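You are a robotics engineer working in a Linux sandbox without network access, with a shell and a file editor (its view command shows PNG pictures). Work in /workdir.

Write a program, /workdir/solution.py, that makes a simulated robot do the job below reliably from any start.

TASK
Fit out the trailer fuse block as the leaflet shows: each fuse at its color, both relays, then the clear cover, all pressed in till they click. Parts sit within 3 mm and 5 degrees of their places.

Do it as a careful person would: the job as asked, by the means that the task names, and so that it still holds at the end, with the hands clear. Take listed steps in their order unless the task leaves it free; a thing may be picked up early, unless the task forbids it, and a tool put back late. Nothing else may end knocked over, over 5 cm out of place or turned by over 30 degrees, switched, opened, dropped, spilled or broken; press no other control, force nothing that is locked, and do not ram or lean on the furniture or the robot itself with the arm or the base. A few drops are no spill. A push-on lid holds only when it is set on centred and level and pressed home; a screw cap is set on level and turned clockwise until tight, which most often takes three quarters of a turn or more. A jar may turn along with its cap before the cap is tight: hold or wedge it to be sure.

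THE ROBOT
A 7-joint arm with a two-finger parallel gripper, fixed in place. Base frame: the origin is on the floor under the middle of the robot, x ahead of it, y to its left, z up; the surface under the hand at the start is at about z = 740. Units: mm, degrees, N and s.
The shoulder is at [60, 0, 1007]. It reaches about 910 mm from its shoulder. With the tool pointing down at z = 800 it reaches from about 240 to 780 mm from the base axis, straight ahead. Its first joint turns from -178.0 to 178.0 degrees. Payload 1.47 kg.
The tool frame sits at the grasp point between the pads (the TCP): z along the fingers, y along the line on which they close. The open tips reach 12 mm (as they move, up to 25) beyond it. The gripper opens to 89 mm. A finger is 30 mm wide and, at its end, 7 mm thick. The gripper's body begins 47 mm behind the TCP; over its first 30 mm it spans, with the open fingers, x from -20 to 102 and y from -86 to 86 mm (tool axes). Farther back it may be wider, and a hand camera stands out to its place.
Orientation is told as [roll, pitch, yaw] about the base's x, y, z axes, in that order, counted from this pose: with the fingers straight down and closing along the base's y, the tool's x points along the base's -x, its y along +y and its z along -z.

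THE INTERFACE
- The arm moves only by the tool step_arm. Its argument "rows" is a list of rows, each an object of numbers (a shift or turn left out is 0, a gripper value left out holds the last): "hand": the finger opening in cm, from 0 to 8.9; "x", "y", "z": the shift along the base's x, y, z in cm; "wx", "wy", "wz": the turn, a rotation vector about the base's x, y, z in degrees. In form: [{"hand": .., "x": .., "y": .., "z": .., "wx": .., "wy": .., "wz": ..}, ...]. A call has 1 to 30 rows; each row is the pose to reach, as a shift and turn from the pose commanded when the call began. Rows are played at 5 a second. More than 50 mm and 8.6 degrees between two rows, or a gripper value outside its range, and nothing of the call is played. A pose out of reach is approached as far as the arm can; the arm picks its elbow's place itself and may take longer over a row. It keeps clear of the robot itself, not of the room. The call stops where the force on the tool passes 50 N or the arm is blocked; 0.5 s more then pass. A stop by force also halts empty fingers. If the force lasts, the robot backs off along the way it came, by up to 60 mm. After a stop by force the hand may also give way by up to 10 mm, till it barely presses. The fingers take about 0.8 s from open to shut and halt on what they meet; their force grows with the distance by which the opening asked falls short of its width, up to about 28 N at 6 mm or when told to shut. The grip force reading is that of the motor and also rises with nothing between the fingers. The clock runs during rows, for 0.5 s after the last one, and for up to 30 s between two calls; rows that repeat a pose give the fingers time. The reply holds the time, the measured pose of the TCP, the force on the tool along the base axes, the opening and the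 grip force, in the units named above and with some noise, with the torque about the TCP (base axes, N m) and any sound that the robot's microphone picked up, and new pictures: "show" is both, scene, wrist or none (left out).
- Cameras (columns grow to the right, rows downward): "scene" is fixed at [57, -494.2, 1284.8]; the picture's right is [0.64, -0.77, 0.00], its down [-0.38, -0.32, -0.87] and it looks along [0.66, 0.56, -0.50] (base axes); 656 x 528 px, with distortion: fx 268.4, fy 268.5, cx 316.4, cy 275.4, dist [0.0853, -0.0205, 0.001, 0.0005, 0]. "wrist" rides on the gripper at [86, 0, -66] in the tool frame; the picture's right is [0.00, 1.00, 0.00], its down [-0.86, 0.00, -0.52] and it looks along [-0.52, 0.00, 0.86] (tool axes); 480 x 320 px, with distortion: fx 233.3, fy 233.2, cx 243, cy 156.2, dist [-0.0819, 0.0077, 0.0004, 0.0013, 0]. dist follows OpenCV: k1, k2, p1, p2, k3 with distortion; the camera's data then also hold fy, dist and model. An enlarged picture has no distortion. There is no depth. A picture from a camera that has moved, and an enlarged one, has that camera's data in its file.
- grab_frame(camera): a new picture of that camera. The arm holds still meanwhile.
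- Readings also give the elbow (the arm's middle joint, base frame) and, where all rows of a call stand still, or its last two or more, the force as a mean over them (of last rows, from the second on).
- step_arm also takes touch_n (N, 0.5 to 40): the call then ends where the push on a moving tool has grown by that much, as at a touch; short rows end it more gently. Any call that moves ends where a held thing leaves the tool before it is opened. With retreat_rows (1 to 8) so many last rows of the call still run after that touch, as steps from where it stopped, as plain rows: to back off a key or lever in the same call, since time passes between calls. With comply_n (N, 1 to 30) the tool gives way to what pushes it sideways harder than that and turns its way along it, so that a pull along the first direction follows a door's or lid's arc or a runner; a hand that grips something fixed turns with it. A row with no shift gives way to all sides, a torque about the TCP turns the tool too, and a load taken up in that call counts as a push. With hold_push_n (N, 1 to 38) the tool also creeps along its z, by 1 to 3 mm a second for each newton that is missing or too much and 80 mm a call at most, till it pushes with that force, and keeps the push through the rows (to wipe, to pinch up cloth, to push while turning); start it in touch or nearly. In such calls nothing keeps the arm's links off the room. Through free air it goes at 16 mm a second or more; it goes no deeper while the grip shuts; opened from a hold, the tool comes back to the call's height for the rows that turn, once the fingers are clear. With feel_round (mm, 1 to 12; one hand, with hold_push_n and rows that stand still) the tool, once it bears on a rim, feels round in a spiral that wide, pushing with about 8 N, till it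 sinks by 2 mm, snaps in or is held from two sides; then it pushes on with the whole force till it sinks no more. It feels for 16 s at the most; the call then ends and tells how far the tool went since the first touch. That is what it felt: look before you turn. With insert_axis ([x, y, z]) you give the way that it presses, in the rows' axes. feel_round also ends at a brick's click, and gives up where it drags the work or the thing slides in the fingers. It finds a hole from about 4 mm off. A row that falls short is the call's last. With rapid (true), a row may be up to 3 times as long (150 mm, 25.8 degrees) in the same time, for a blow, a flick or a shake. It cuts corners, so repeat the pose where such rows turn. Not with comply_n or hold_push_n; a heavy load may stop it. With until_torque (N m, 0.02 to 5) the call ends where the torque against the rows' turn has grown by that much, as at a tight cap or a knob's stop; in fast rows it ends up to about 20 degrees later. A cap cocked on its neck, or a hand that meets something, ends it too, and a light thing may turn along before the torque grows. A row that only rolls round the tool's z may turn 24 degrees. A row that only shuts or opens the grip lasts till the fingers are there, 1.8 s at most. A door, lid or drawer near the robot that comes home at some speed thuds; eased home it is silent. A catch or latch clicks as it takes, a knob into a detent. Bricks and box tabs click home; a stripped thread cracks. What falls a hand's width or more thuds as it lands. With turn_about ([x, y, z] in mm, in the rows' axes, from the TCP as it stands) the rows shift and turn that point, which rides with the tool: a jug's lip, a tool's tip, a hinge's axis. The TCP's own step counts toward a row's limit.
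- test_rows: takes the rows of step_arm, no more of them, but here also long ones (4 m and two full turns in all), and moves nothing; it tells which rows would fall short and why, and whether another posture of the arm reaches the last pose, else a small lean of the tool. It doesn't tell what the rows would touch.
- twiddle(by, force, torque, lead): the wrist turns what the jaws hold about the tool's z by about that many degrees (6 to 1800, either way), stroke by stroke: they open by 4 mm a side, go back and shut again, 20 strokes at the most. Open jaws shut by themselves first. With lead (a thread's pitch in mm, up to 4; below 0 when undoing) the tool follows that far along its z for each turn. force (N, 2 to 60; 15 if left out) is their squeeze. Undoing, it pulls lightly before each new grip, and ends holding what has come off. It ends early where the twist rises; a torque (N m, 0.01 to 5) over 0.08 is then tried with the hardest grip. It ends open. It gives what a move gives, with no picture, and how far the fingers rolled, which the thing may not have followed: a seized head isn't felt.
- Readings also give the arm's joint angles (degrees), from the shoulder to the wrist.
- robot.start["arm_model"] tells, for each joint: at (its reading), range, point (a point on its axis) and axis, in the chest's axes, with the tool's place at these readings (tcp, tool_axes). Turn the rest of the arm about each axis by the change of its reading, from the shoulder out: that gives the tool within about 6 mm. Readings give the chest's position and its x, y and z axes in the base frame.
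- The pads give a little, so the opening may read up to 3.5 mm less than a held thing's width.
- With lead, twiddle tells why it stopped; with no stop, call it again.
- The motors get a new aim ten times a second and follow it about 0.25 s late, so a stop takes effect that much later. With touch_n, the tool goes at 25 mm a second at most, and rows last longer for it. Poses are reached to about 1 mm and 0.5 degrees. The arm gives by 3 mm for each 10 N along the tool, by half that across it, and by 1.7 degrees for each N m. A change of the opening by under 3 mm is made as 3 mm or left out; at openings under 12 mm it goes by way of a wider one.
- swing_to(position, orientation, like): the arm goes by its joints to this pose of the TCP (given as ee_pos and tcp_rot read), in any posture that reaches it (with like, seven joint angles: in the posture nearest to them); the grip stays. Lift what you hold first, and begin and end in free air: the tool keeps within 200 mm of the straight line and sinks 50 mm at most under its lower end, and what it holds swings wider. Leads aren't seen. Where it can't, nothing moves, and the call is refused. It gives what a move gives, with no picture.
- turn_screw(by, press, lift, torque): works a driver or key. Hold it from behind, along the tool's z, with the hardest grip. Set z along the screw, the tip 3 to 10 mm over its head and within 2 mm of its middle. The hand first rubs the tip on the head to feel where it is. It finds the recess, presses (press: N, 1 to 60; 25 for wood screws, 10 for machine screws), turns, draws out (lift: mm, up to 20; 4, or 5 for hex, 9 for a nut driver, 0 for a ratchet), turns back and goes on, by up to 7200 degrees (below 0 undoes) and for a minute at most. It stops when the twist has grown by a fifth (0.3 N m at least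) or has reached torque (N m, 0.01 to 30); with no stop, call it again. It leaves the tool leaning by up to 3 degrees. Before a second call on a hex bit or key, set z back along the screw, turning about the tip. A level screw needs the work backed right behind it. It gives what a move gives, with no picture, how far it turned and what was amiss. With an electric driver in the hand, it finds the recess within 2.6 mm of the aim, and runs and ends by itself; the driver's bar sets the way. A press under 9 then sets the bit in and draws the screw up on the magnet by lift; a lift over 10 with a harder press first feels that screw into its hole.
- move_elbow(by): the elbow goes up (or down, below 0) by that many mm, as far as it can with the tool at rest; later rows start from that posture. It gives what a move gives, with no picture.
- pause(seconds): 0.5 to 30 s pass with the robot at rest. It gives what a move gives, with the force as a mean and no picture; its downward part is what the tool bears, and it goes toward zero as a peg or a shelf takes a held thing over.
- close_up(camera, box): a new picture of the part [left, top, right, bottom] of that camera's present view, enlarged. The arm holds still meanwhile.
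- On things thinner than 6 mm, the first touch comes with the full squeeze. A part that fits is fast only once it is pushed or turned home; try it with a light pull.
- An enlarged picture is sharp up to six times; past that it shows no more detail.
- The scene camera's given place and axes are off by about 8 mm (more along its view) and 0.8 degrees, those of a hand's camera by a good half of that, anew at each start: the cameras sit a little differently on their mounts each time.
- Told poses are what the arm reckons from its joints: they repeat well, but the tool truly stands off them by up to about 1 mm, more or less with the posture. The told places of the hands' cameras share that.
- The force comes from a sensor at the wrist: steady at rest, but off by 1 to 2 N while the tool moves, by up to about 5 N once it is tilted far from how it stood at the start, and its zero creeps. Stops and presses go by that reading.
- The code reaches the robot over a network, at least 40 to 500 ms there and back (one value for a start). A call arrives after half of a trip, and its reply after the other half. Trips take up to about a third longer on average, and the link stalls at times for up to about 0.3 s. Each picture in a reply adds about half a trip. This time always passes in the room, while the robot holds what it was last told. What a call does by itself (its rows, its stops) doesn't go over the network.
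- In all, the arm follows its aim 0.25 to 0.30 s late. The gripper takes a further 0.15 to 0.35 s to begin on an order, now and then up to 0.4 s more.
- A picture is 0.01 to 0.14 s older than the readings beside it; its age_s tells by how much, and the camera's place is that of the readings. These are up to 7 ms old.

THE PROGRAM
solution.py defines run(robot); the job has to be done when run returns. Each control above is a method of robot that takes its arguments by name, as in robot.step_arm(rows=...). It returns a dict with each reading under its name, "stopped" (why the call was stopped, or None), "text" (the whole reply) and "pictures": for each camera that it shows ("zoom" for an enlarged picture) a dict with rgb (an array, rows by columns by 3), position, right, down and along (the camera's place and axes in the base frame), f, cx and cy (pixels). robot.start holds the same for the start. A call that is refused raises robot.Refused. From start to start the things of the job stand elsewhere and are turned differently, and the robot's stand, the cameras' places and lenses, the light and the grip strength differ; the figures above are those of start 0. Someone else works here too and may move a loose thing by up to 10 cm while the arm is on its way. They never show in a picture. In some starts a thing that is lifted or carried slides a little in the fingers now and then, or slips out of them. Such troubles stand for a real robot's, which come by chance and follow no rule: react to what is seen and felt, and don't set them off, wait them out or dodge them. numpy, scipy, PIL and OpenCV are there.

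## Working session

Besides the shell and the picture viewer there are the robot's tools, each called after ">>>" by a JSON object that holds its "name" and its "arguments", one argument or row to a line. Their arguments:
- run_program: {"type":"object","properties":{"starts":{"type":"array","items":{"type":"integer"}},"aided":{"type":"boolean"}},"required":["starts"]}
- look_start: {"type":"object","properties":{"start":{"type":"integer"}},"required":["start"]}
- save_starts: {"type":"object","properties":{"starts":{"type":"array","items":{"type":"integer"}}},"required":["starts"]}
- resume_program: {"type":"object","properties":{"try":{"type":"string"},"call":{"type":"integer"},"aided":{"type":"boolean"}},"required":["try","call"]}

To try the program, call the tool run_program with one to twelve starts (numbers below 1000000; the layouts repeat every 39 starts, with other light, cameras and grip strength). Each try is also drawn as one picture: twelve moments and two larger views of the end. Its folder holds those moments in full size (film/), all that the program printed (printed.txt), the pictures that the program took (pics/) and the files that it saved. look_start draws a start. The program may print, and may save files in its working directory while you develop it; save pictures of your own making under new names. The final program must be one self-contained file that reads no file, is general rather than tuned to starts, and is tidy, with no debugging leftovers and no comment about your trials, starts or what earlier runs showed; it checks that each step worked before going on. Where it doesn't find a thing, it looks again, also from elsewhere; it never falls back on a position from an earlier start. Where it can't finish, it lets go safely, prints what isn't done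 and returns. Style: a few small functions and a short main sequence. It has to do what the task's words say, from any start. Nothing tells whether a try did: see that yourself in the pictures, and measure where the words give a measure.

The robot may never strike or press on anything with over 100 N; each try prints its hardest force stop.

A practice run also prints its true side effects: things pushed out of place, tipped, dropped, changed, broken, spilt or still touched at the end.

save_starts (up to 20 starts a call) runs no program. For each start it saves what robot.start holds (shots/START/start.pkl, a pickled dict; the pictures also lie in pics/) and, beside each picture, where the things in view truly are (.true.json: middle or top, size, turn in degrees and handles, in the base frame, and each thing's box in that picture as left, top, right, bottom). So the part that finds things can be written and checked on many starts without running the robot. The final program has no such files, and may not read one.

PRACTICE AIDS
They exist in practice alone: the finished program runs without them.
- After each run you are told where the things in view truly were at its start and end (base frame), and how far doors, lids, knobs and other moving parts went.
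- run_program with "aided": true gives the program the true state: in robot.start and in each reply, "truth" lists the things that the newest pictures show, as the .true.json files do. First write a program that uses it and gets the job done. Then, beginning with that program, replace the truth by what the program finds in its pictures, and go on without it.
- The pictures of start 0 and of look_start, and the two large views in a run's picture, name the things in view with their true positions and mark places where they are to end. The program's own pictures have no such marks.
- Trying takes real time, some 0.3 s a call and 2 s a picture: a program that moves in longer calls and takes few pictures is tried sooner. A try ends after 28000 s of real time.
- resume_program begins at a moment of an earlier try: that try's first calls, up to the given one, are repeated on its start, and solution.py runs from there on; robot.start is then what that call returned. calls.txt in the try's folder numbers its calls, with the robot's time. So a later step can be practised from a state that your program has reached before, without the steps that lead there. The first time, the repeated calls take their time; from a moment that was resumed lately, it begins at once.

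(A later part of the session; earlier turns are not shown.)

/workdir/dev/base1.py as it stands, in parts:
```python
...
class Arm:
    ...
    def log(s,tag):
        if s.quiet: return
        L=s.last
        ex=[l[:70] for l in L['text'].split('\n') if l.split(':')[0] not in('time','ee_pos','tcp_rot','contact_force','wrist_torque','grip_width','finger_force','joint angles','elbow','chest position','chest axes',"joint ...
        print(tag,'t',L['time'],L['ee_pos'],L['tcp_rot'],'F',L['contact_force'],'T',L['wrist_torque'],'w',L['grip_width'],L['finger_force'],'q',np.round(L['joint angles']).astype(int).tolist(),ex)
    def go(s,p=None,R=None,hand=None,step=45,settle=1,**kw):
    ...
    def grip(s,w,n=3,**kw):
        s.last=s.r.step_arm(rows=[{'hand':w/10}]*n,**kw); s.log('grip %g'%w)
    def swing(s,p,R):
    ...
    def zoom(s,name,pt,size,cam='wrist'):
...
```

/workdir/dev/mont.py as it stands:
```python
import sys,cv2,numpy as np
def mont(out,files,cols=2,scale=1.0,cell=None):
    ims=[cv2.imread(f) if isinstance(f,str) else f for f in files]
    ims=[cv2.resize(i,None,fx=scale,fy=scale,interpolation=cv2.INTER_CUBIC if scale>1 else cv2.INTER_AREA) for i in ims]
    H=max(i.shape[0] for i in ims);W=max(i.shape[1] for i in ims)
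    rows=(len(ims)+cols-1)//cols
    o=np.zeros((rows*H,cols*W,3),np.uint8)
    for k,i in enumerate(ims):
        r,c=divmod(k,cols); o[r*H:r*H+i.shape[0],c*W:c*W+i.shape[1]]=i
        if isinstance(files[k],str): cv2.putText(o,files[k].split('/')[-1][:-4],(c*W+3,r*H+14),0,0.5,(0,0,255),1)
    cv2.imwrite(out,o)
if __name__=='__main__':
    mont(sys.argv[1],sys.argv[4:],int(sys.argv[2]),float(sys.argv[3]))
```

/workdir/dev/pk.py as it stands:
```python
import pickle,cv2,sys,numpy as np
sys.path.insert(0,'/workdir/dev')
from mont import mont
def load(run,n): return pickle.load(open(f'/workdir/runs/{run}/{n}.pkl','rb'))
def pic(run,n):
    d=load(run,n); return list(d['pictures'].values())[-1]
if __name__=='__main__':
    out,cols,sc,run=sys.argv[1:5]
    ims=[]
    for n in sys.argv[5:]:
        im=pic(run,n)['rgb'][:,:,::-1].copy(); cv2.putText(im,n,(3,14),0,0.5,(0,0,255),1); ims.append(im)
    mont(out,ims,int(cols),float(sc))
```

View /workdir/pics/a.png

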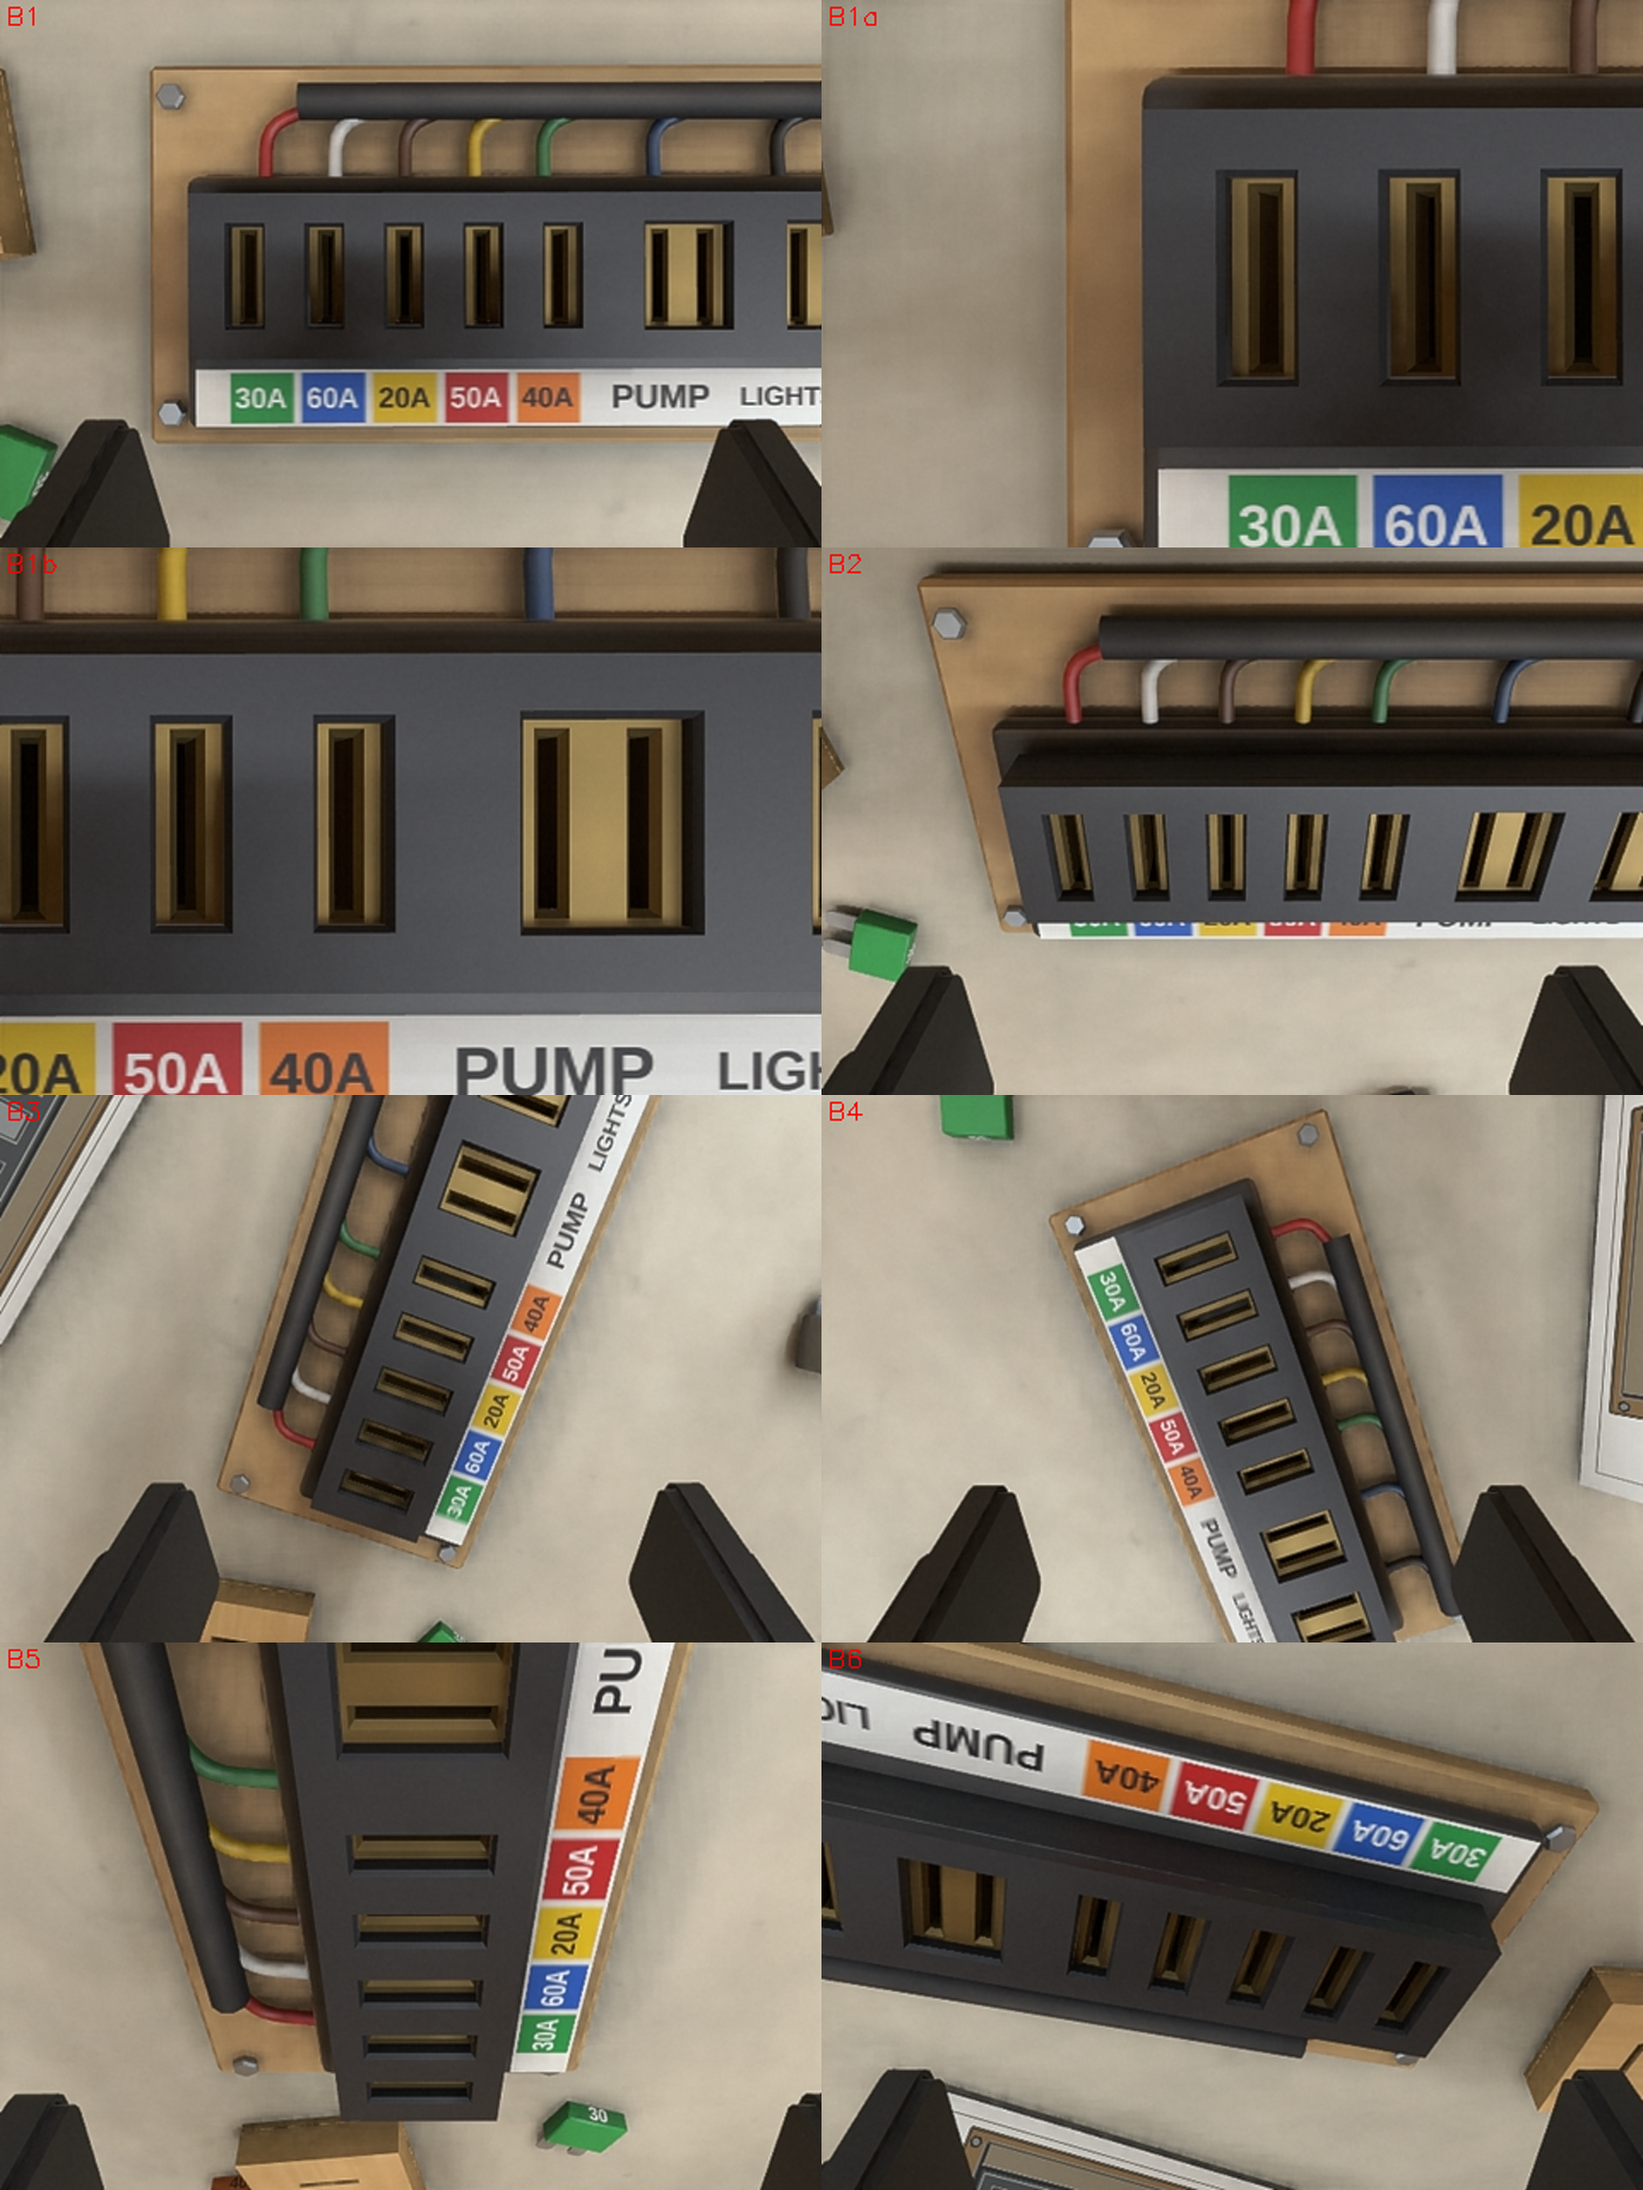

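View /workdir/pics/b.png

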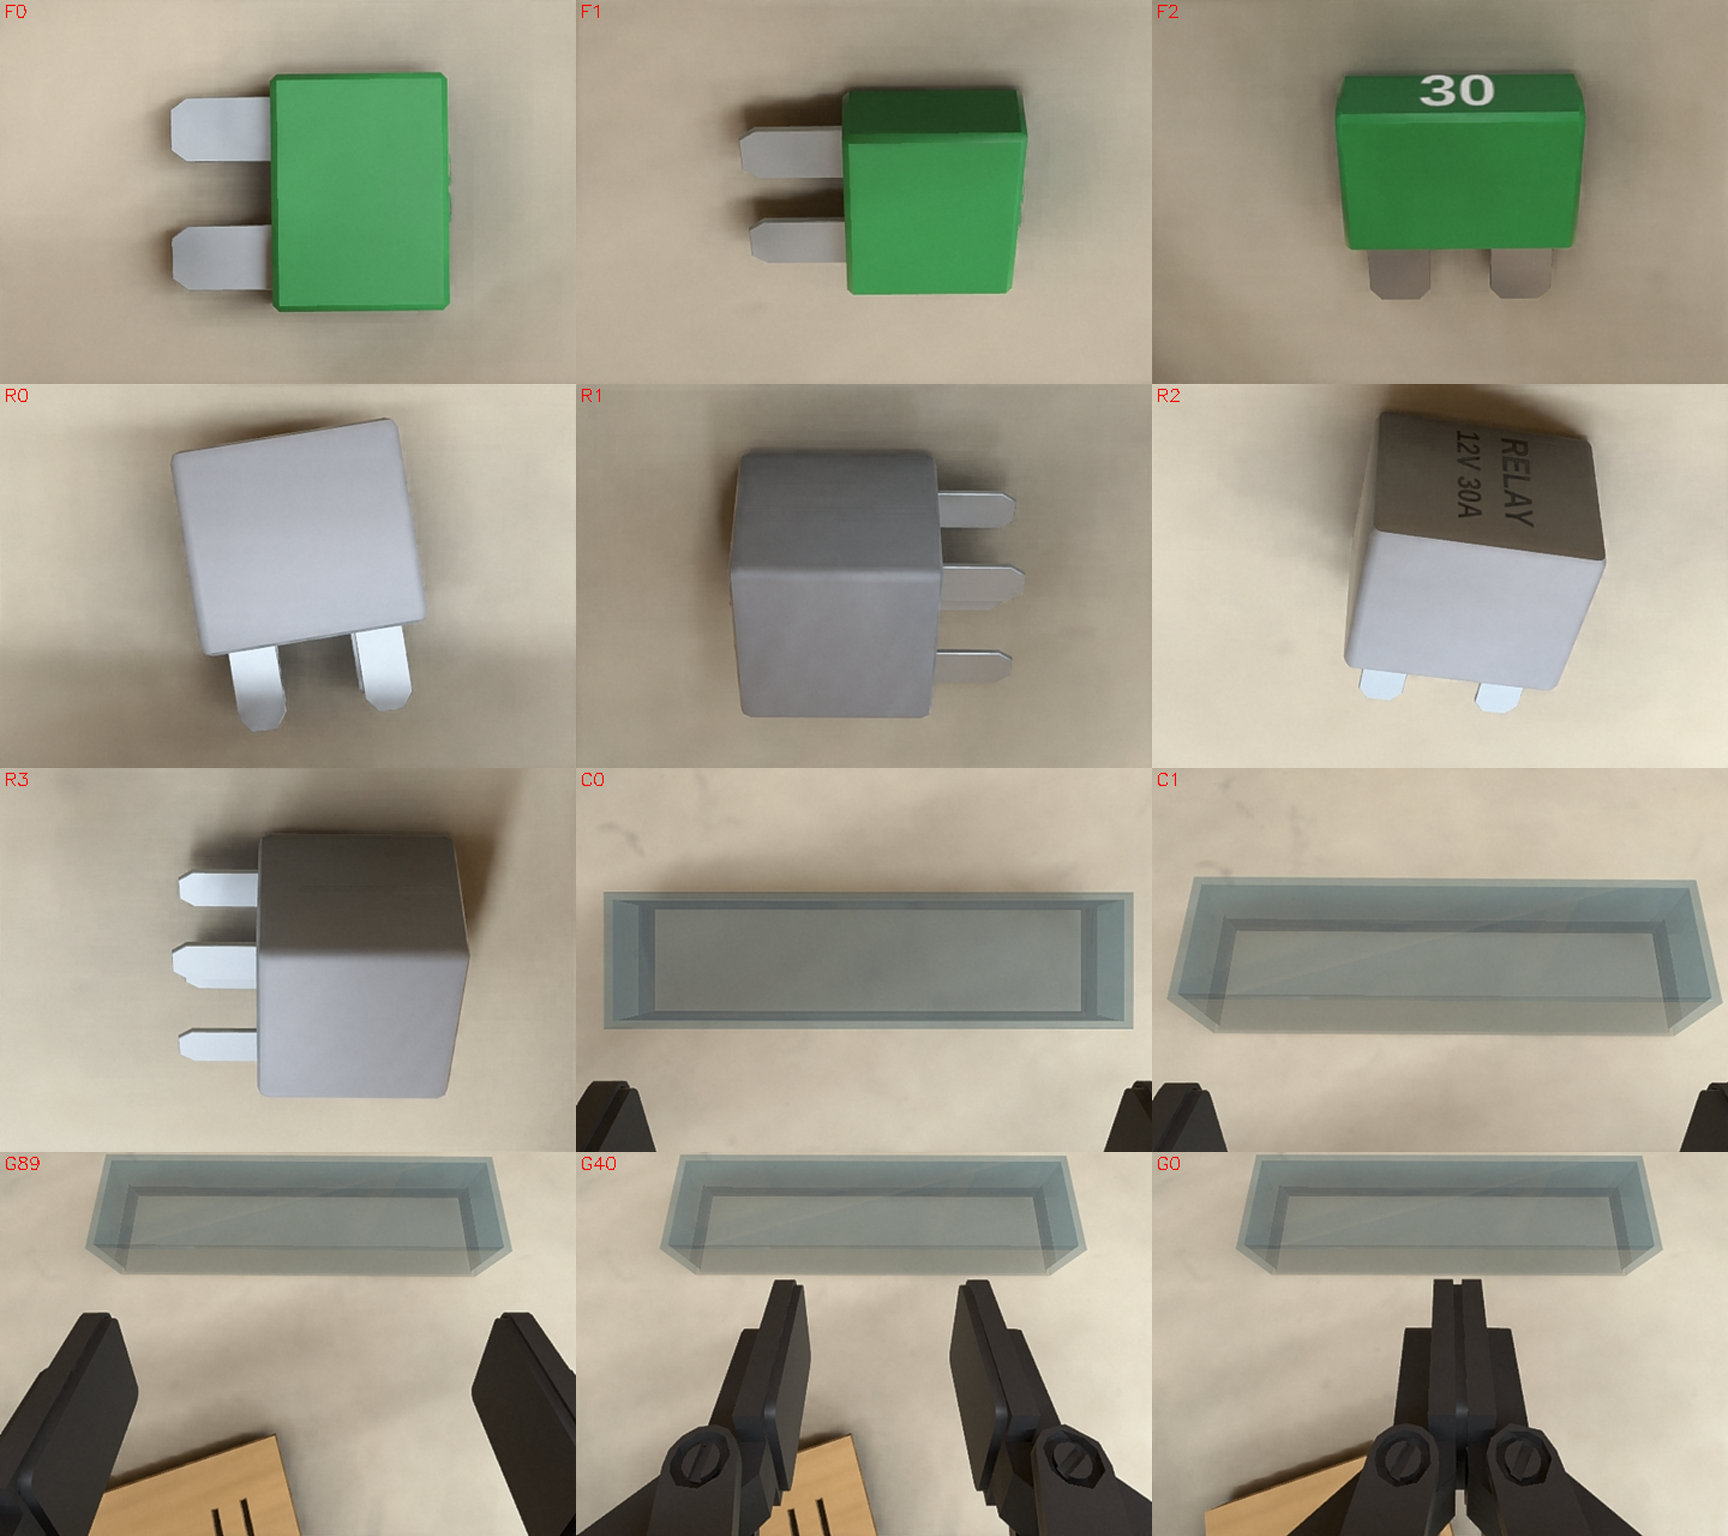

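```bash
cd /workdir; cat > dev/geo.py <<'E'
import sys; sys.path.insert(0,'/workdir/dev')
from pk import *
from scipy.optimize import least_squares
from scipy.spatial.transform import Rotation as Rot
class V:
    def __init__(s,p,cal=np.zeros(6)):
        s.p=p; s.rgb=p['rgb']; s.set(cal)
    def set(s,cal):
        p=s.p; A=np.array([p['right'],p['down'],p['along']]); s.pos=p['position']+A.T@cal[:3]; s.A=Rot.from_rotvec(cal[3:],degrees=True).as_matrix()@A; s.c=np.array([p['cx'],p['cy']]); s.f=p['f']; return s
    def proj(s,X):
        v=(np.asarray(X,float)-s.pos)@s.A.T; return s.c+s.f*v[...,:2]/v[...,2:]
    def plane(s,u,z):
        u=np.asarray(u,float); d=np.concatenate([(u-s.c)/s.f,np.ones(u.shape[:-1]+(1,))],-1)@s.A
        return s.pos+d*((z-s.pos[2])/d[...,2:])
    def rect(s,z,x0,x1,y0,y1,res):
        X,Y=np.meshgrid(np.arange(x1,x0,-res),np.arange(y1,y0,-res),indexing='ij')
        u=s.proj(np.stack([X,Y,0*X+z],-1)).astype(np.float32)
        return cv2.remap(s.rgb,u[...,0],u[...,1],cv2.INTER_CUBIC)
def squares(v):
    hsv=cv2.cvtColor(v.rgb,cv2.COLOR_RGB2HSV); out={}
    for k,(name,h0,h1,y) in enumerate((('g',50,80,-20),('b',100,125,-42),('y',20,30,-64),('r',170,184,-86),('o',7,14,-108))):
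        h=hsv[...,0].astype(int)
        m=(((h-h0)%180<=h1-h0)&(hsv[...,1]>110)&(hsv[...,2]>80)).astype(np.uint8)
        cs,_=cv2.findContours(m,cv2.RETR_EXTERNAL,cv2.CHAIN_APPROX_NONE)
        best=None
        for c in cs:
            P=v.plane(cv2.convexHull(c)[:,0],760)[:,:2].astype(np.float32)
            (cx,cy),(w,hh),an=cv2.minAreaRect(P)
            if 12<min(w,hh) and max(w,hh)<25 and 480<cx<520: best=(cx,cy,w,hh)
        if best: out[k]=(v.proj([best[0],best[1],760]),best)
    return out
if __name__=='__main__':
    names='B0 B1 B3 B4 B5 B6'.split()
    vs=[V(pic('006_start0',n)) for n in names]; ob=[squares(v) for v in vs]
    for n,o in zip(names,ob): print(n,[np.round(b[1],1).tolist() for b in o.values()])
    def res(x):
        r=[]
        for v,o in zip(vs,ob):
            v.set(x[:6])
            for k,(u,_) in o.items():
                X=np.array([x[6]+k*x[10]*np.sin(x[9]),x[7]-k*x[10]*np.cos(x[9]),x[8]])
                r+=list((v.plane(u,x[8])-X)[:2])
        return np.r_[r,x[:3]/10,x[3:6]/1.5]
    s=least_squares(res,np.r_[np.zeros(6),500,-20,760,0,22]); print(s.x.round(3),np.degrees(s.x[9]),s.fun.round(2))
E
python3 dev/geo.py
```

```text
B0 [[487.8, -47.1, 15.9, 20.0], [488.1, -71.7, 16.5, 21.1], [488.1, -97.0, 16.5, 21.2], [488.2, -122.0, 16.5, 20.6], [488.2, -147.0, 16.5, 21.2]]
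B1 [[487.3, -46.4, 20.6, 16.4], [487.7, -71.6, 21.2, 17.0], [487.7, -96.7, 21.8, 17.0], [487.7, -122.4, 21.2, 17.0], [487.7, -147.5, 21.8, 17.0]]
B3 [[485.3, -44.3, 16.5, 20.1], [485.3, -69.2, 16.9, 21.3], [485.4, -94.3, 21.9, 17.1], [485.4, -119.6, 21.3, 17.0], [485.4, -144.9, 17.2, 21.6]]
B4 [[489.3, -45.5, 16.3, 20.4], [489.4, -70.8, 16.9, 21.3], [489.4, -95.9, 17.0, 21.6], [489.5, -121.2, 16.8, 21.2], [489.6, -146.4, 17.1, 21.3]]
B5 [[484.7, -38.8, 17.2, 20.0], [484.8, -64.0, 17.6, 20.9], [484.8, -89.3, 17.9, 21.7], [484.8, -115.0, 17.7, 21.5], [484.8, -140.6, 17.9, 21.6]]
B6 [[490.6, -40.2, 17.2, 21.4], [490.7, -65.6, 17.5, 22.0], [490.8, -91.0, 22.5, 17.9], [490.9, -116.6, 17.7, 22.0], [490.9, -142.1, 17.9, 22.3]]
[-2.12100e+00 -4.54000e-01  1.73400e+00  1.32000e-01  2.90000e-02
 -1.60000e-02  4.88703e+02 -4.55710e+01  7.64834e+02  2.00000e-03
  2.45340e+01] 0.1253833506650918 [-0.26 -0.33  0.01  0.06 -0.01 -0.14 -0.02 -0.05 -0.04  0.03 -0.15 -0.14
  0.09 -0.01  0.03  0.12 -0.03 -0.33 -0.09 -0.19  0.21 -0.16  0.18  0.09
  0.2   0.15  0.15  0.1   0.13  0.06 -0.09  0.17  0.01  0.11 -0.08  0.2
 -0.04  0.1  -0.06  0.1  -0.02 -0.16 -0.04  0.1  -0.05  0.2  -0.07 -0.05
 -0.12 -0.17  0.01  0.04  0.03  0.08  0.07  0.11  0.02 -0.    0.02 -0.07
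 -0.21 -0.05  0.17  0.09  0.02 -0.01]
```

```bash
cd /workdir; cat > dev/geo2.py <<'E'
from geo import *
cal=np.array([-2.121,-.454,1.734,.132,.029,-.016])
names='B0 B1 B1a B1b B2 B3 B4 B5 B6'.split()
vs={n:V(pic('006_start0',n),cal) for n in names}
def edges(v,z,box):
    g=cv2.cvtColor(v.rect(z,*box,0.2),cv2.COLOR_RGB2GRAY).astype(np.float32); g=cv2.GaussianBlur(np.log(g+10),(0,0),1.5)
    e=np.hypot(cv2.Sobel(g,-1,1,0),cv2.Sobel(g,-1,0,1)); e-=e.mean(); return e/np.linalg.norm(e)
for nm,box in dict(label=(480,497,-200,-60),slot=(512,552,-180,-80),bolt=(475,492,-32,-8),bolt2=(585,605,-32,-8),wire=(570,603,-160,-60)).items():
    zs=np.arange(740,790,0.5); sc=[]
    for z in zs:
        E=[edges(vs[n],z,box) for n in('B1','B2','B3','B4','B5') if not(nm in('label','bolt') and n=='B2')]
        sc.append((sum(E)**2).sum()/len(E)**2)
    sc=np.array(sc); print(nm,[(zs[i],round(sc[i],2)) for i in range(1,len(zs)-1) if sc[i]>sc[i-1] and sc[i]>sc[i+1] and sc[i]>0.85*sc.max()])
E
cd dev; python3 geo2.py
```

```text
label [(np.float64(765.0), np.float32(0.81))]
slot [(np.float64(780.0), np.float32(0.48)), (np.float64(782.0), np.float32(0.55)), (np.float64(785.0), np.float32(0.56)), (np.float64(787.0), np.float32(0.54))]
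bolt [(np.float64(764.5), np.float32(0.71))]
bolt2 [(np.float64(753.5), np.float32(0.68))]
wire [(np.float64(759.0), np.float32(0.72))]
```

```bash
cd /workdir/dev; cat > geo3.py <<'E'
from geo import *
cal=np.array([-2.121,-.454,1.734,.132,.029,-.016])
vs={n:V(pic('006_start0',n),cal) for n in 'B0 B1 B1a B1b B2 B3 B4 B5 B6'.split()}
def prof(v,z,p0,p1,w,th=0.02):
    p0=np.array(p0,float);p1=np.array(p1,float);L=np.linalg.norm(p1-p0);d=(p1-p0)/L;n=np.array([-d[1],d[0]])
    t=np.arange(0,L,0.1);P=p0+t[:,None,None]*d+np.linspace(-w,w,21)[None,:,None]*n
    u=v.proj(np.concatenate([P,np.full(P.shape[:2]+(1,),z)],-1)).astype(np.float32)
    c=np.log(cv2.remap(v.rgb,u[...,0],u[...,1],cv2.INTER_LINEAR).mean(1)+10)
    from scipy.ndimage import gaussian_filter1d as G
    g=np.linalg.norm(G(c,2,axis=0,order=1),axis=1); ax=int(abs(d[1])>.5)
    return [(round(float(p0[ax]+d[ax]*t[i]),1),round(float(g[i]*100))) for i in range(1,len(t)-1) if g[i]>g[i-1] and g[i]>=g[i+1] and g[i]>th]
for n in('B0','B1'):
    print(n,'label y',prof(vs[n],765,(495,-15),(495,-270),0.7))
    print(n,'label x',prof(vs[n],765,(465,-168),(510,-168),1.5))
    print(n,'label x',prof(vs[n],765,(465,-103.3),(510,-103.3),.5))
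for n in('B0','B1','B1a','B1b','B2','B5','B6'):
    print(n,vs[n].pos.round(),'top y',prof(vs[n],787,(534,-15),(534,-270),5,0.03))
for n in('B0','B1','B1b','B2','B3','B4','B5','B6'):
    print(n,vs[n].pos.round(),'top x',prof(vs[n],787,(495,-181),(575,-181),1,0.015))
for n in('B0','B1'):
    print(n,'board y',prof(vs[n],750,(560,10),(560,-290),1))
    print(n,'board x',prof(vs[n],750,(455,-15),(620,-15),1))
E
python3 geo3.py
```

```text
B0 label y [(-20.3, 14), (-21.3, 2), (-21.9, 3), (-23.0, 22), (-35.3, 12), (-56.4, 9), (-59.5, 10), (-81.0, 8), (-84.1, 6), (-105.1, 5), (-108.4, 11), (-129.4, 9), (-133.0, 8), (-153.7, 6), (-234.4, 86)]
B0 label x [(474.3, 4), (478.3, 6), (479.3, 16), (485.2, 4), (488.1, 17), (489.1, 17), (492.1, 20), (493.1, 24), (499.0, 12), (499.7, 2), (503.1, 3)]
B0 label x [(474.1, 4), (478.1, 5), (479.1, 13), (480.5, 8), (485.6, 3), (497.2, 8), (498.8, 12), (503.0, 3)]
B1 label y [(-20.3, 9), (-21.4, 3), (-22.5, 23), (-34.9, 14), (-56.4, 9), (-59.6, 10), (-81.1, 8), (-84.2, 6), (-105.3, 5), (-108.9, 11), (-129.9, 8), (-133.3, 7), (-154.2, 6), (-237.7, 86)]
B1 label x [(475.1, 3), (478.5, 6), (479.2, 17), (485.6, 7), (488.1, 12), (489.2, 12), (492.1, 15), (493.2, 23), (498.8, 8), (502.4, 3)]
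B1 label x [(474.7, 2), (478.3, 2), (479.1, 14), (480.4, 9), (485.6, 5), (486.7, 3), (497.4, 9), (498.7, 19), (502.2, 4)]
B0 [ 531.  -97. 1063.] top y [(-26.0, 16), (-27.0, 4), (-28.4, 5), (-39.6, 7), (-40.7, 4), (-41.3, 12), (-44.0, 8), (-45.6, 18), (-47.8, 11), (-48.8, 22), (-50.9, 16), (-51.9, 16), (-63.8, 5), (-65.1, 7), (-67.9, 9), (-69.5, 13), (-70.7, 23), (-73.1, 22), (-75.3, 17), (-76.0, 16), (-88.3, 7), (-89.2, 14), (-91.9, 12), (-92.4, 3), (-93.5, 27), (-95.7, 10), (-97.1, 16), (-98.7, 3), (-99.5, 12), (-100.4, 23), (-112.6, 12), (-113.6, 19), (-114.3, 3), (-115.9, 19), (-117.0, 27), (-118.4, 14), (-119.4, 6), (-120.1, 4), (-121.0, 15), (-123.8, 20), (-124.8, 24), (-137.0, 10), (-137.7, 18), (-139.9, 18), (-140.8, 23), (-141.5, 4), (-143.4, 16), (-144.1, 5), (-145.0, 18), (-147.8, 17), (-149.3, 26), (-167.9, 9), (-168.5, 19), (-170.9, 23), (-171.7, 24), (-173.9, 20), (-174.9, 11), (-175.6, 28), (-185.2, 39), (-186.3, 3), (-188.2, 21), (-188.9, 6), (-189.8, 25), (-193.1, 27), (-193.7, 8), (-195.4, 19), (-211.2, 5), (-212.2, 12), (-214.1, 32), (-215.0, 5), (-215.8, 4), (-216.5, 23), (-217.9, 7), (-218.6, 32), (-224.1, 71)]
B1 [531. -97. 983.] top y [(-16.4, 5), (-28.0, 9), (-39.2, 12), (-40.6, 8), (-41.6, 19), (-44.0, 15), (-44.9, 4), (-45.6, 19), (-49.1, 23), (-50.8, 11), (-51.8, 11), (-63.9, 9), (-65.5, 10), (-68.1, 14), (-68.7, 3), (-69.7, 13), (-70.5, 3), (-71.4, 18), (-72.3, 17), (-73.4, 11), (-75.4, 7), (-76.1, 13), (-88.3, 5), (-89.3, 10), (-92.0, 12), (-93.6, 29), (-96.1, 20), (-97.1, 18), (-99.8, 18), (-100.8, 18), (-112.9, 9), (-113.6, 15), (-115.8, 11), (-117.2, 25), (-118.2, 12), (-119.0, 4), (-119.8, 14), (-120.4, 5), (-121.0, 18), (-124.1, 19), (-125.1, 32), (-137.3, 12), (-138.1, 14), (-140.5, 29), (-143.6, 19), (-144.2, 6), (-145.1, 26), (-147.9,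 15), (-148.8, 6), (-149.8, 23), (-168.4, 5), (-169.1, 10), (-171.6, 35), (-172.3, 5), (-174.2, 26), (-175.2, 9), (-175.8, 33), (-185.4, 40), (-187.8, 25), (-188.7, 5), (-190.0, 19), (-192.1, 3), (-193.2, 33), (-193.9, 11), (-195.3, 3), (-196.3, 22), (-212.7, 12), (-213.9, 39), (-215.0, 3), (-216.4, 26), (-217.9, 5), (-218.9, 22), (-223.5, 73)]
B1a [531. -97. 983.] top y [(-16.6, 7), (-28.1, 12), (-39.3, 11), (-40.7, 7), (-41.7, 27), (-44.2, 19), (-45.9, 22), (-46.9, 3), (-48.7, 23), (-49.5, 19), (-51.1, 24), (-51.7, 18), (-63.9, 8), (-65.7, 10), (-68.1, 13), (-69.6, 20), (-71.5, 15), (-72.4, 31), (-73.4, 21), (-75.5, 17), (-76.3, 17), (-88.5, 7), (-89.5, 14), (-92.1, 16), (-93.6, 39), (-96.2, 30), (-97.4, 18), (-99.9, 23), (-100.8, 26), (-104.0, 62)]
B1b [531. -97. 983.] top y [(-90.3, 66), (-92.0, 18), (-93.5, 36), (-96.0, 33), (-97.3, 17), (-99.8, 21), (-100.8, 24), (-113.0, 10), (-113.8, 22), (-115.9, 21), (-117.0, 44), (-118.2, 15), (-119.8, 23), (-120.4, 4), (-121.2, 23), (-122.7, 7), (-124.1, 13), (-125.3, 31), (-137.6, 15), (-138.2, 26), (-139.9, 30), (-140.7, 31), (-142.2, 3), (-143.5, 24), (-145.2, 34), (-146.7, 5), (-147.7, 26), (-148.2, 4), (-148.5, 5), (-149.9, 32), (-168.7, 14), (-169.2, 25), (-170.9, 29), (-171.4, 36), (-174.2, 30), (-175.5, 4), (-176.1, 37), (-185.0, 48), (-188.0, 30), (-190.1, 25), (-191.9, 4), (-193.1, 39), (-193.7, 4), (-194.7, 10), (-196.5, 26), (-212.8, 12), (-214.0, 65)]
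B2 [643. -97. 952.] top y [(-18.7, 7), (-19.6, 5), (-27.9, 10), (-39.1, 7), (-40.7, 6), (-41.6, 16), (-44.2, 12), (-46.0, 18), (-47.9, 4), (-49.1, 24), (-50.7, 13), (-51.6, 11), (-63.6, 10), (-65.4, 14), (-68.0, 15), (-69.5, 15), (-71.4, 11), (-72.4, 20), (-73.0, 22), (-75.2, 20), (-76.0, 15), (-88.2, 15), (-89.1, 22), (-91.9, 19), (-93.5, 33), (-95.5, 26), (-96.7, 23), (-99.4, 22), (-100.3, 25), (-112.5, 15), (-113.3, 20), (-115.6, 19), (-116.7, 27), (-117.6, 11), (-118.4, 4), (-119.2, 16), (-120.6, 22), (-123.5, 22), (-124.7, 24), (-136.8, 9), (-137.6, 16), (-139.9, 31), (-141.1, 3), (-142.7, 19), (-143.6, 5), (-144.3, 25), (-147.1, 22), (-148.2, 4), (-149.3, 22), (-167.7, 4), (-168.5, 12), (-170.5, 40), (-171.5, 4), (-173.0, 22), (-174.1, 7), (-174.9, 30), (-184.3, 41), (-186.7, 23), (-187.9, 4), (-188.8, 20), (-192.2, 32), (-193.2, 8), (-193.7, 7), (-195.6, 23), (-211.6, 6), (-212.9, 39), (-215.1, 23), (-216.5, 4), (-217.4, 27), (-224.8, 30)]
B5 [ 532. -258.  915.] top y [(-27.9, 7), (-28.9, 4), (-43.0, 9), (-43.8, 10), (-47.6, 7), (-48.4, 10), (-50.5, 6), (-67.4, 15), (-70.7, 5), (-71.6, 11), (-72.1, 11), (-73.3, 3), (-74.1, 7), (-75.9, 4), (-91.7, 16), (-94.5, 4), (-95.2, 15), (-98.1, 6), (-101.0, 5), (-115.7, 17), (-118.0, 3), (-119.2, 18), (-121.7, 7), (-124.7, 18), (-125.3, 12), (-139.7, 17), (-142.1, 5), (-142.9, 19), (-143.8, 4), (-145.2, 5), (-148.2, 27), (-149.6, 19), (-170.5, 15), (-172.8, 22), (-175.7, 4), (-178.2, 30), (-180.1, 7), (-180.8, 36), (-189.5, 8), (-191.6, 27), (-192.2, 3), (-193.4, 32)]
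B6 [ 391. -139.  928.] top y [(-28.3, 19), (-39.2, 5), (-41.4, 5), (-42.5, 4), (-43.5, 12), (-46.1, 5), (-48.4, 9), (-51.0, 14), (-63.8, 6), (-66.2, 5), (-67.2, 11), (-69.7, 6), (-71.8, 9), (-74.7, 15), (-75.6, 3), (-76.3, 6), (-88.3, 6), (-90.9, 6), (-93.3, 4), (-95.2, 9), (-97.9, 8), (-99.9, 4), (-100.7, 8), (-112.8, 5), (-114.2, 5), (-117.0, 4), (-118.8, 9), (-121.1, 4), (-121.6, 3), (-122.3, 13), (-123.2, 4), (-124.4, 9), (-125.2, 15), (-137.4, 5), (-138.3, 7), (-139.2, 4), (-142.1, 13), (-144.3, 9), (-145.2, 11), (-146.0, 15), (-147.3, 6), (-148.2, 9), (-148.9, 9), (-149.7, 16), (-168.5, 4), (-169.2, 7), (-172.4, 13), (-175.9, 9), (-176.5, 27), (-185.5, 12), (-188.8, 5), (-189.6, 7), (-190.5, 14), (-193.5, 13), (-194.2, 4), (-196.3, 15), (-213.0, 4), (-214.3, 17), (-217.6, 26)]
B0 [ 531.  -97. 1063.] top x [(496.0, 11), (501.3, 12), (502.1, 2), (505.2, 3), (514.1, 25), (514.8, 26), (516.9, 2), (545.5, 3), (546.4, 19), (547.3, 13), (556.3, 27), (559.3, 3), (561.5, 9), (562.4, 2), (563.6, 8), (564.7, 2)]
B1 [531. -97. 983.] top x [(497.1, 14), (502.3, 11), (505.5, 2), (514.2, 27), (515.1, 29), (517.3, 2), (545.6, 2), (546.8, 24), (547.8, 14), (556.8, 24), (557.9, 3), (559.2, 3), (561.1, 8), (562.0, 2), (562.7, 8)]
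B1b [531. -97. 983.] top x [(497.1, 18), (502.1, 15), (505.3, 4), (514.0, 36), (515.2, 27), (516.2, 7), (546.5, 30), (547.9, 16), (556.6, 25), (559.7, 5), (561.1, 13), (561.8, 14), (562.8, 19), (572.5, 78)]
B2 [643. -97. 952.] top x [(498.3, 3), (498.7, 3), (503.7, 7), (504.1, 7), (505.6, 7), (514.3, 20), (516.4, 10), (517.6, 8), (518.3, 33), (547.7, 11), (556.6, 20), (557.6, 2), (559.1, 3), (559.7, 2), (564.8, 3), (566.3, 4), (568.3, 3), (572.1, 4), (573.5, 5), (574.6, 8)]
B3 [ 548. -143.  999.] top x [(496.7, 2), (497.4, 2), (498.3, 6), (503.7, 10), (514.3, 23), (515.4, 25), (545.8, 2), (547.0, 16), (547.9, 10), (556.8, 22), (557.8, 4), (558.9, 2), (561.4, 2), (563.2, 7), (566.3, 2)]
B4 [544. -54. 998.] top x [(495.2, 2), (496.8, 10), (498.0, 13), (499.3, 2), (503.1, 9), (514.2, 19), (515.3, 18), (546.9, 16), (547.9, 10), (556.8, 19), (558.1, 2), (560.8, 2), (562.6, 11)]
B5 [ 532. -258.  915.] top x [(495.4, 26), (497.7, 25), (498.7, 36), (502.4, 2), (503.5, 21), (504.3, 2), (505.1, 12), (513.7, 16), (514.8, 15), (516.0, 2), (516.6, 5), (517.2, 3), (517.9, 3), (543.2, 6), (544.8, 5), (546.1, 13), (547.5, 7), (556.2, 16), (557.9, 3), (559.4, 14), (560.4, 6), (571.9, 2)]
B6 [ 391. -139.  928.] top x [(500.6, 8), (501.5, 7), (505.3, 2), (513.9, 5), (540.5, 2), (541.8, 16), (542.9, 3), (545.3, 13), (548.1, 2), (556.7, 6), (558.1, 2), (560.3, 2), (566.2, 3), (567.5, 15)]
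B0 board y [(-1.8, 3), (-16.5, 14), (-17.6, 3), (-27.8, 2), (-241.0, 42)]
B0 board x [(469.4, 4), (470.6, 2), (480.8, 6), (482.3, 3), (485.0, 2), (605.1, 9), (606.7, 5), (608.0, 3)]
B1 board y [(-1.2, 8), (-2.4, 5), (-15.0, 9), (-15.7, 3), (-247.1, 57)]
B1 board x [(469.3, 3), (476.9, 3), (478.1, 3), (480.6, 3), (561.0, 3), (563.5, 3), (565.3, 3), (606.1, 11), (607.3, 10)]
```

```bash
cd /workdir
cat dev/base1.py > solution.py; cat >> solution.py <<'E'
def frame(u,w):
    u=np.array(u,float);w=np.array(w,float); return np.array([np.cross(w,u),w,u]).T
def do(a,name,c,yaw,T,L,slot,tilt,s,side,width):
    robot=a.r
    u=np.array([np.cos(np.radians(yaw)),np.sin(np.radians(yaw)),0])
    head=np.array([c[0],c[1],740+T/2])-u*L/2
    R=E(0,tilt,yaw+180)
    corner=head+u*s; corner[2]=740
    p=corner-R@np.array([-15,0,25.2])
    a.swing(p+[0,0,80],R); a.grip(42)
    a.go(p+[0,0,6],R); a.go(p-[0,0,4],touch_n=2,step=1.5)
    a.go(a.cp+[0,0,0.8]); a.zoom(name+'pre',head+u*17,70)
    a.grip(0,4)
    Mp=frame(u,R[:,1]); Rt=a.R.T@Mp; tt=a.R.T@(head-a.p); tt[1]=0
    print('in hand',tt,Rt.round(3))
    a.go(a.cp+[0,0,100]); a.zoom(name+'held',a.p+a.R@(tt+Rt[:,2]*17),70)
    R2=E(0,tilt-90,side+0.1)
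    M2=frame([0,0,-1],R2[:,1]); R2=M2@Rt.T
    def at(z): return np.array([*slot,z+L])-R2@tt
    a.swing(at(870),R2); a.go(at(792),R2); a.zoom(name+'above',[*slot,795],90)
    a.go(at(772),touch_n=4,step=1.5)
    print('tip z',(a.p+a.R@(tt+Rt[:,2]*L)))
    a.zoom(name+'in',[*slot,795],90)
    for i in range(10):
        r=a.go(a.cp-[0,0,1],settle=2); print('   tip z',(a.p+a.R@(tt+Rt[:,2]*L)).round(1))
        if abs(r['contact_force'][2])>25 or 'click' in r['text']: break
    a.zoom(name+'in2',[*slot,795],90)
    a.go(a.cp+[0,0,2]); a.grip(40); a.go(a.cp+[0,0,50]); a.zoom(name+'left',[*slot,795],90)
    a.grip(0); a.go([*slot,850],E(0,0,side))
    a.go([*slot,820],touch_n=3,step=1.5); print('top z',a.p[2]-24.3)
    for i in range(16):
        r=a.go(a.cp-[0,0,1.5],settle=2)
        if abs(r['contact_force'][2])>42: break
    a.go([*slot,880]); a.zoom(name+'done',[*slot,795],90)
def run(robot):
    a=Arm(robot)
    do(a,'red',[463,339],-7,8.9,34.3,[531.1,-119.0],62,6,90,29)
    do(a,'rel',[404,-367],-171,24,38,[531.2,-182.5],55,5,-90,30)
    print(robot.grab_frame(camera='scene')['truth'])
E
```

```text
(no output)
```

>>> {"name": "run_program", "arguments": {
  "starts": [0],
  "aided": true
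}}

```text
start 0: the program ran to its end; ended at 165 s after 101 calls; force stops 3, the hardest at 78 N; side effects: none; picture: runs/007_start0/film.png
truly, at the start (base frame, mm): red fuse middle [463.0, 339.0, 744.0], turned -7.0 degrees; yellow fuse middle [382.0, 258.0, 744.0], turned -37.0 degrees; green fuse middle [460.0, 55.0, 744.0], turned 67.0 degrees; orange fuse middle [612.0, 119.0, 744.0], turned 119.0 degrees; blue fuse middle [310.0, 20.0, 744.0], turned 44.0 degrees; relay middle [342.0, -186.0, 752.0], turned -71.0 degrees; relay middle [404.0, -367.0, 752.0], turned -171.0 degrees; fuse block cover middle [650.0, -481.0, 765.0], turned 73.0 degrees; purple fuse middle [552.0, 173.0, 765.0], turned -81.0 degrees; fuse holder middle [555.0, 156.0, 750.0], turned -81.0 degrees
truly, at the end (base frame, mm): red fuse middle [531.0, -120.0, 785.0], turned -90.0 degrees; yellow fuse middle [382.0, 258.0, 744.0], turned -37.0 degrees; green fuse middle [460.0, 55.0, 744.0], turned 67.0 degrees; orange fuse middle [612.0, 119.0, 744.0], turned 119.0 degrees; blue fuse middle [310.0, 20.0, 744.0], turned 44.0 degrees; relay middle [342.0, -186.0, 752.0], turned -71.0 degrees; relay middle [404.0, -367.0, 752.0], turned -171.0 degrees; fuse block cover middle [650.0, -481.0, 765.0], turned 73.0 degrees; relay holder middle [505.0, -380.0, 750.0], turned -90.0 degrees; leaflet middle [824.0, -46.0, 873.0], turned -106.0 degrees; fuse holder middle [555.0, 156.0, 750.0], turned -81.0 degrees; purple fuse middle [552.0, 173.0, 765.0], turned -81.0 degrees
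182.5  800.5] t 158.2 [531.2, -182.3, 810.5] [-0.1, 0.0, -89.9] F [-9.4, 3.8, 20.2] T [0.14, 0.22, 0.05] w 0.0 22.6 q [-26, 20, 5, 120, -2, 41, -109] []
go [ 531.2 -182.5  799. ] t 159.6 [531.2, -182.3, 810.5] [-0.1, 0.0, -89.9] F [-10.3, 4.2, 22.2] T [0.16, 0.26, 0.04] w 0.0 22.5 q [-26, 20, 5, 120, -2, 41, -109] []
go [ 531.2 -182.5  797.5] t 161.1 [531.2, -182.3, 810.5] [-0.1, 0.0, -89.9] F [-12.1, 4.9, 26.1] T [0.17, 0.33, 0.04] w 0.0 22.2 q [-26, 20, 5, 120, -2, 41, -109] []
go [ 531.2 -182.5  796. ] t 162.5 [531.2, -182.3, 810.5] [-0.1, 0.0, -89.9] F [-13.2, 5.3, 28.0] T [0.17, 0.32, 0.04] w 0.0 22.6 q [-26, 20, 5, 120, -2, 41, -109] []
go [ 531.2 -182.5  880. ] t 164.0 [531.0, -182.4, 879.9] [-0.1, -0.2, -90.0] F [0.1, 0.1, 0.1] T [0.0, -0.01, 0.0] w 0.0 22.9 q [-26, 12, 5, 117, -2, 51, -110] []
[{'name': 'red fuse', 'centre': [531.0, -120.0, 785.0], 'size': [9.0, 29.0, 34.0], 'yaw': -90.0, 'tilt': 0, 'foot_top_z': [768.0, 803.0]}, {'name': 'yellow fuse', 'centre': [382.0, 258.0, 744.0], 'size': [9.0, 29.0, 34.0], 'yaw': -37.0, 'tilt': 90, 'foot_top_z': [740.0, 749.0]}, {'name': 'green fuse', 'centre': [460.0, 55.0, 744.0], 'size': [9.0, 29.0, 34.0], 'yaw': 67.0, 'tilt': 90, 'foot_top_z': [740.0, 749.0]}, {'name': 'orange fuse', 'centre': [612.0, 119.0, 744.0], 'size': [9.0, 29.0, 34.0], 'yaw': 119.0, 'tilt': 90, 'foot_top_z': [740.0, 749.0]}, {'name': 'blue fuse', 'centre': [310.0, 20.0, 744.0], 'size': [9.0, 29.0, 34.0], 'yaw': 44.0, 'tilt': 90, 'foot_top_z': [740.0, 749.0]}, {'name': 'relay', 'centre': [342.0, -186.0, 752.0], 'size': [24.0, 30.0, 38.0], 'yaw': -71.0, 'tilt': 90, 'foot_top_z': [740.0, 764.0]}, {'name': 'relay', 'centre': [404.0, -367.0, 752.0], 'size': [24.0, 30.0, 38.0], 'yaw': -171.0, 'tilt': 90, 'foot_top_z': [740.0, 764.0]}, {'name': 'fuse block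 cover', 'centre': [650.0, -481.0, 765.0], 'size': [227.0, 59.0, 51.0], 'yaw': 73.0, 'tilt': 0, 'foot_top_z': [740.0, 791.0]}, {'name': 'relay holder', 'centre': [505.0, -380.0, 750.0], 'size': [110.0, 70.0, 20.0], 'yaw': -90.0, 'tilt': 0, 'foot_top_z': [740.0, 760.0]}, {'name': 'leaflet', 'centre': [824.0, -46.0, 873.0], 'size': [420.0, 193.0, 265.0], 'yaw': -106.0, 'tilt': 0, 'foot_top_z': [740.0, 1005.0]}, {'name': 'fuse holder', 'centre': [555.0, 156.0, 750.0], 'size': [220.0, 70.0, 20.0], 'yaw': -81.0, 'tilt': 0, 'foot_top_z': [740.0, 760.0]}, {'name': 'purple fuse', 'centre': [552.0, 173.0, 765.0], 'size': [9.0, 29.0, 34.0], 'yaw': -81.0, 'tilt': 0, 'foot_top_z': [747.0, 782.0]}]
```

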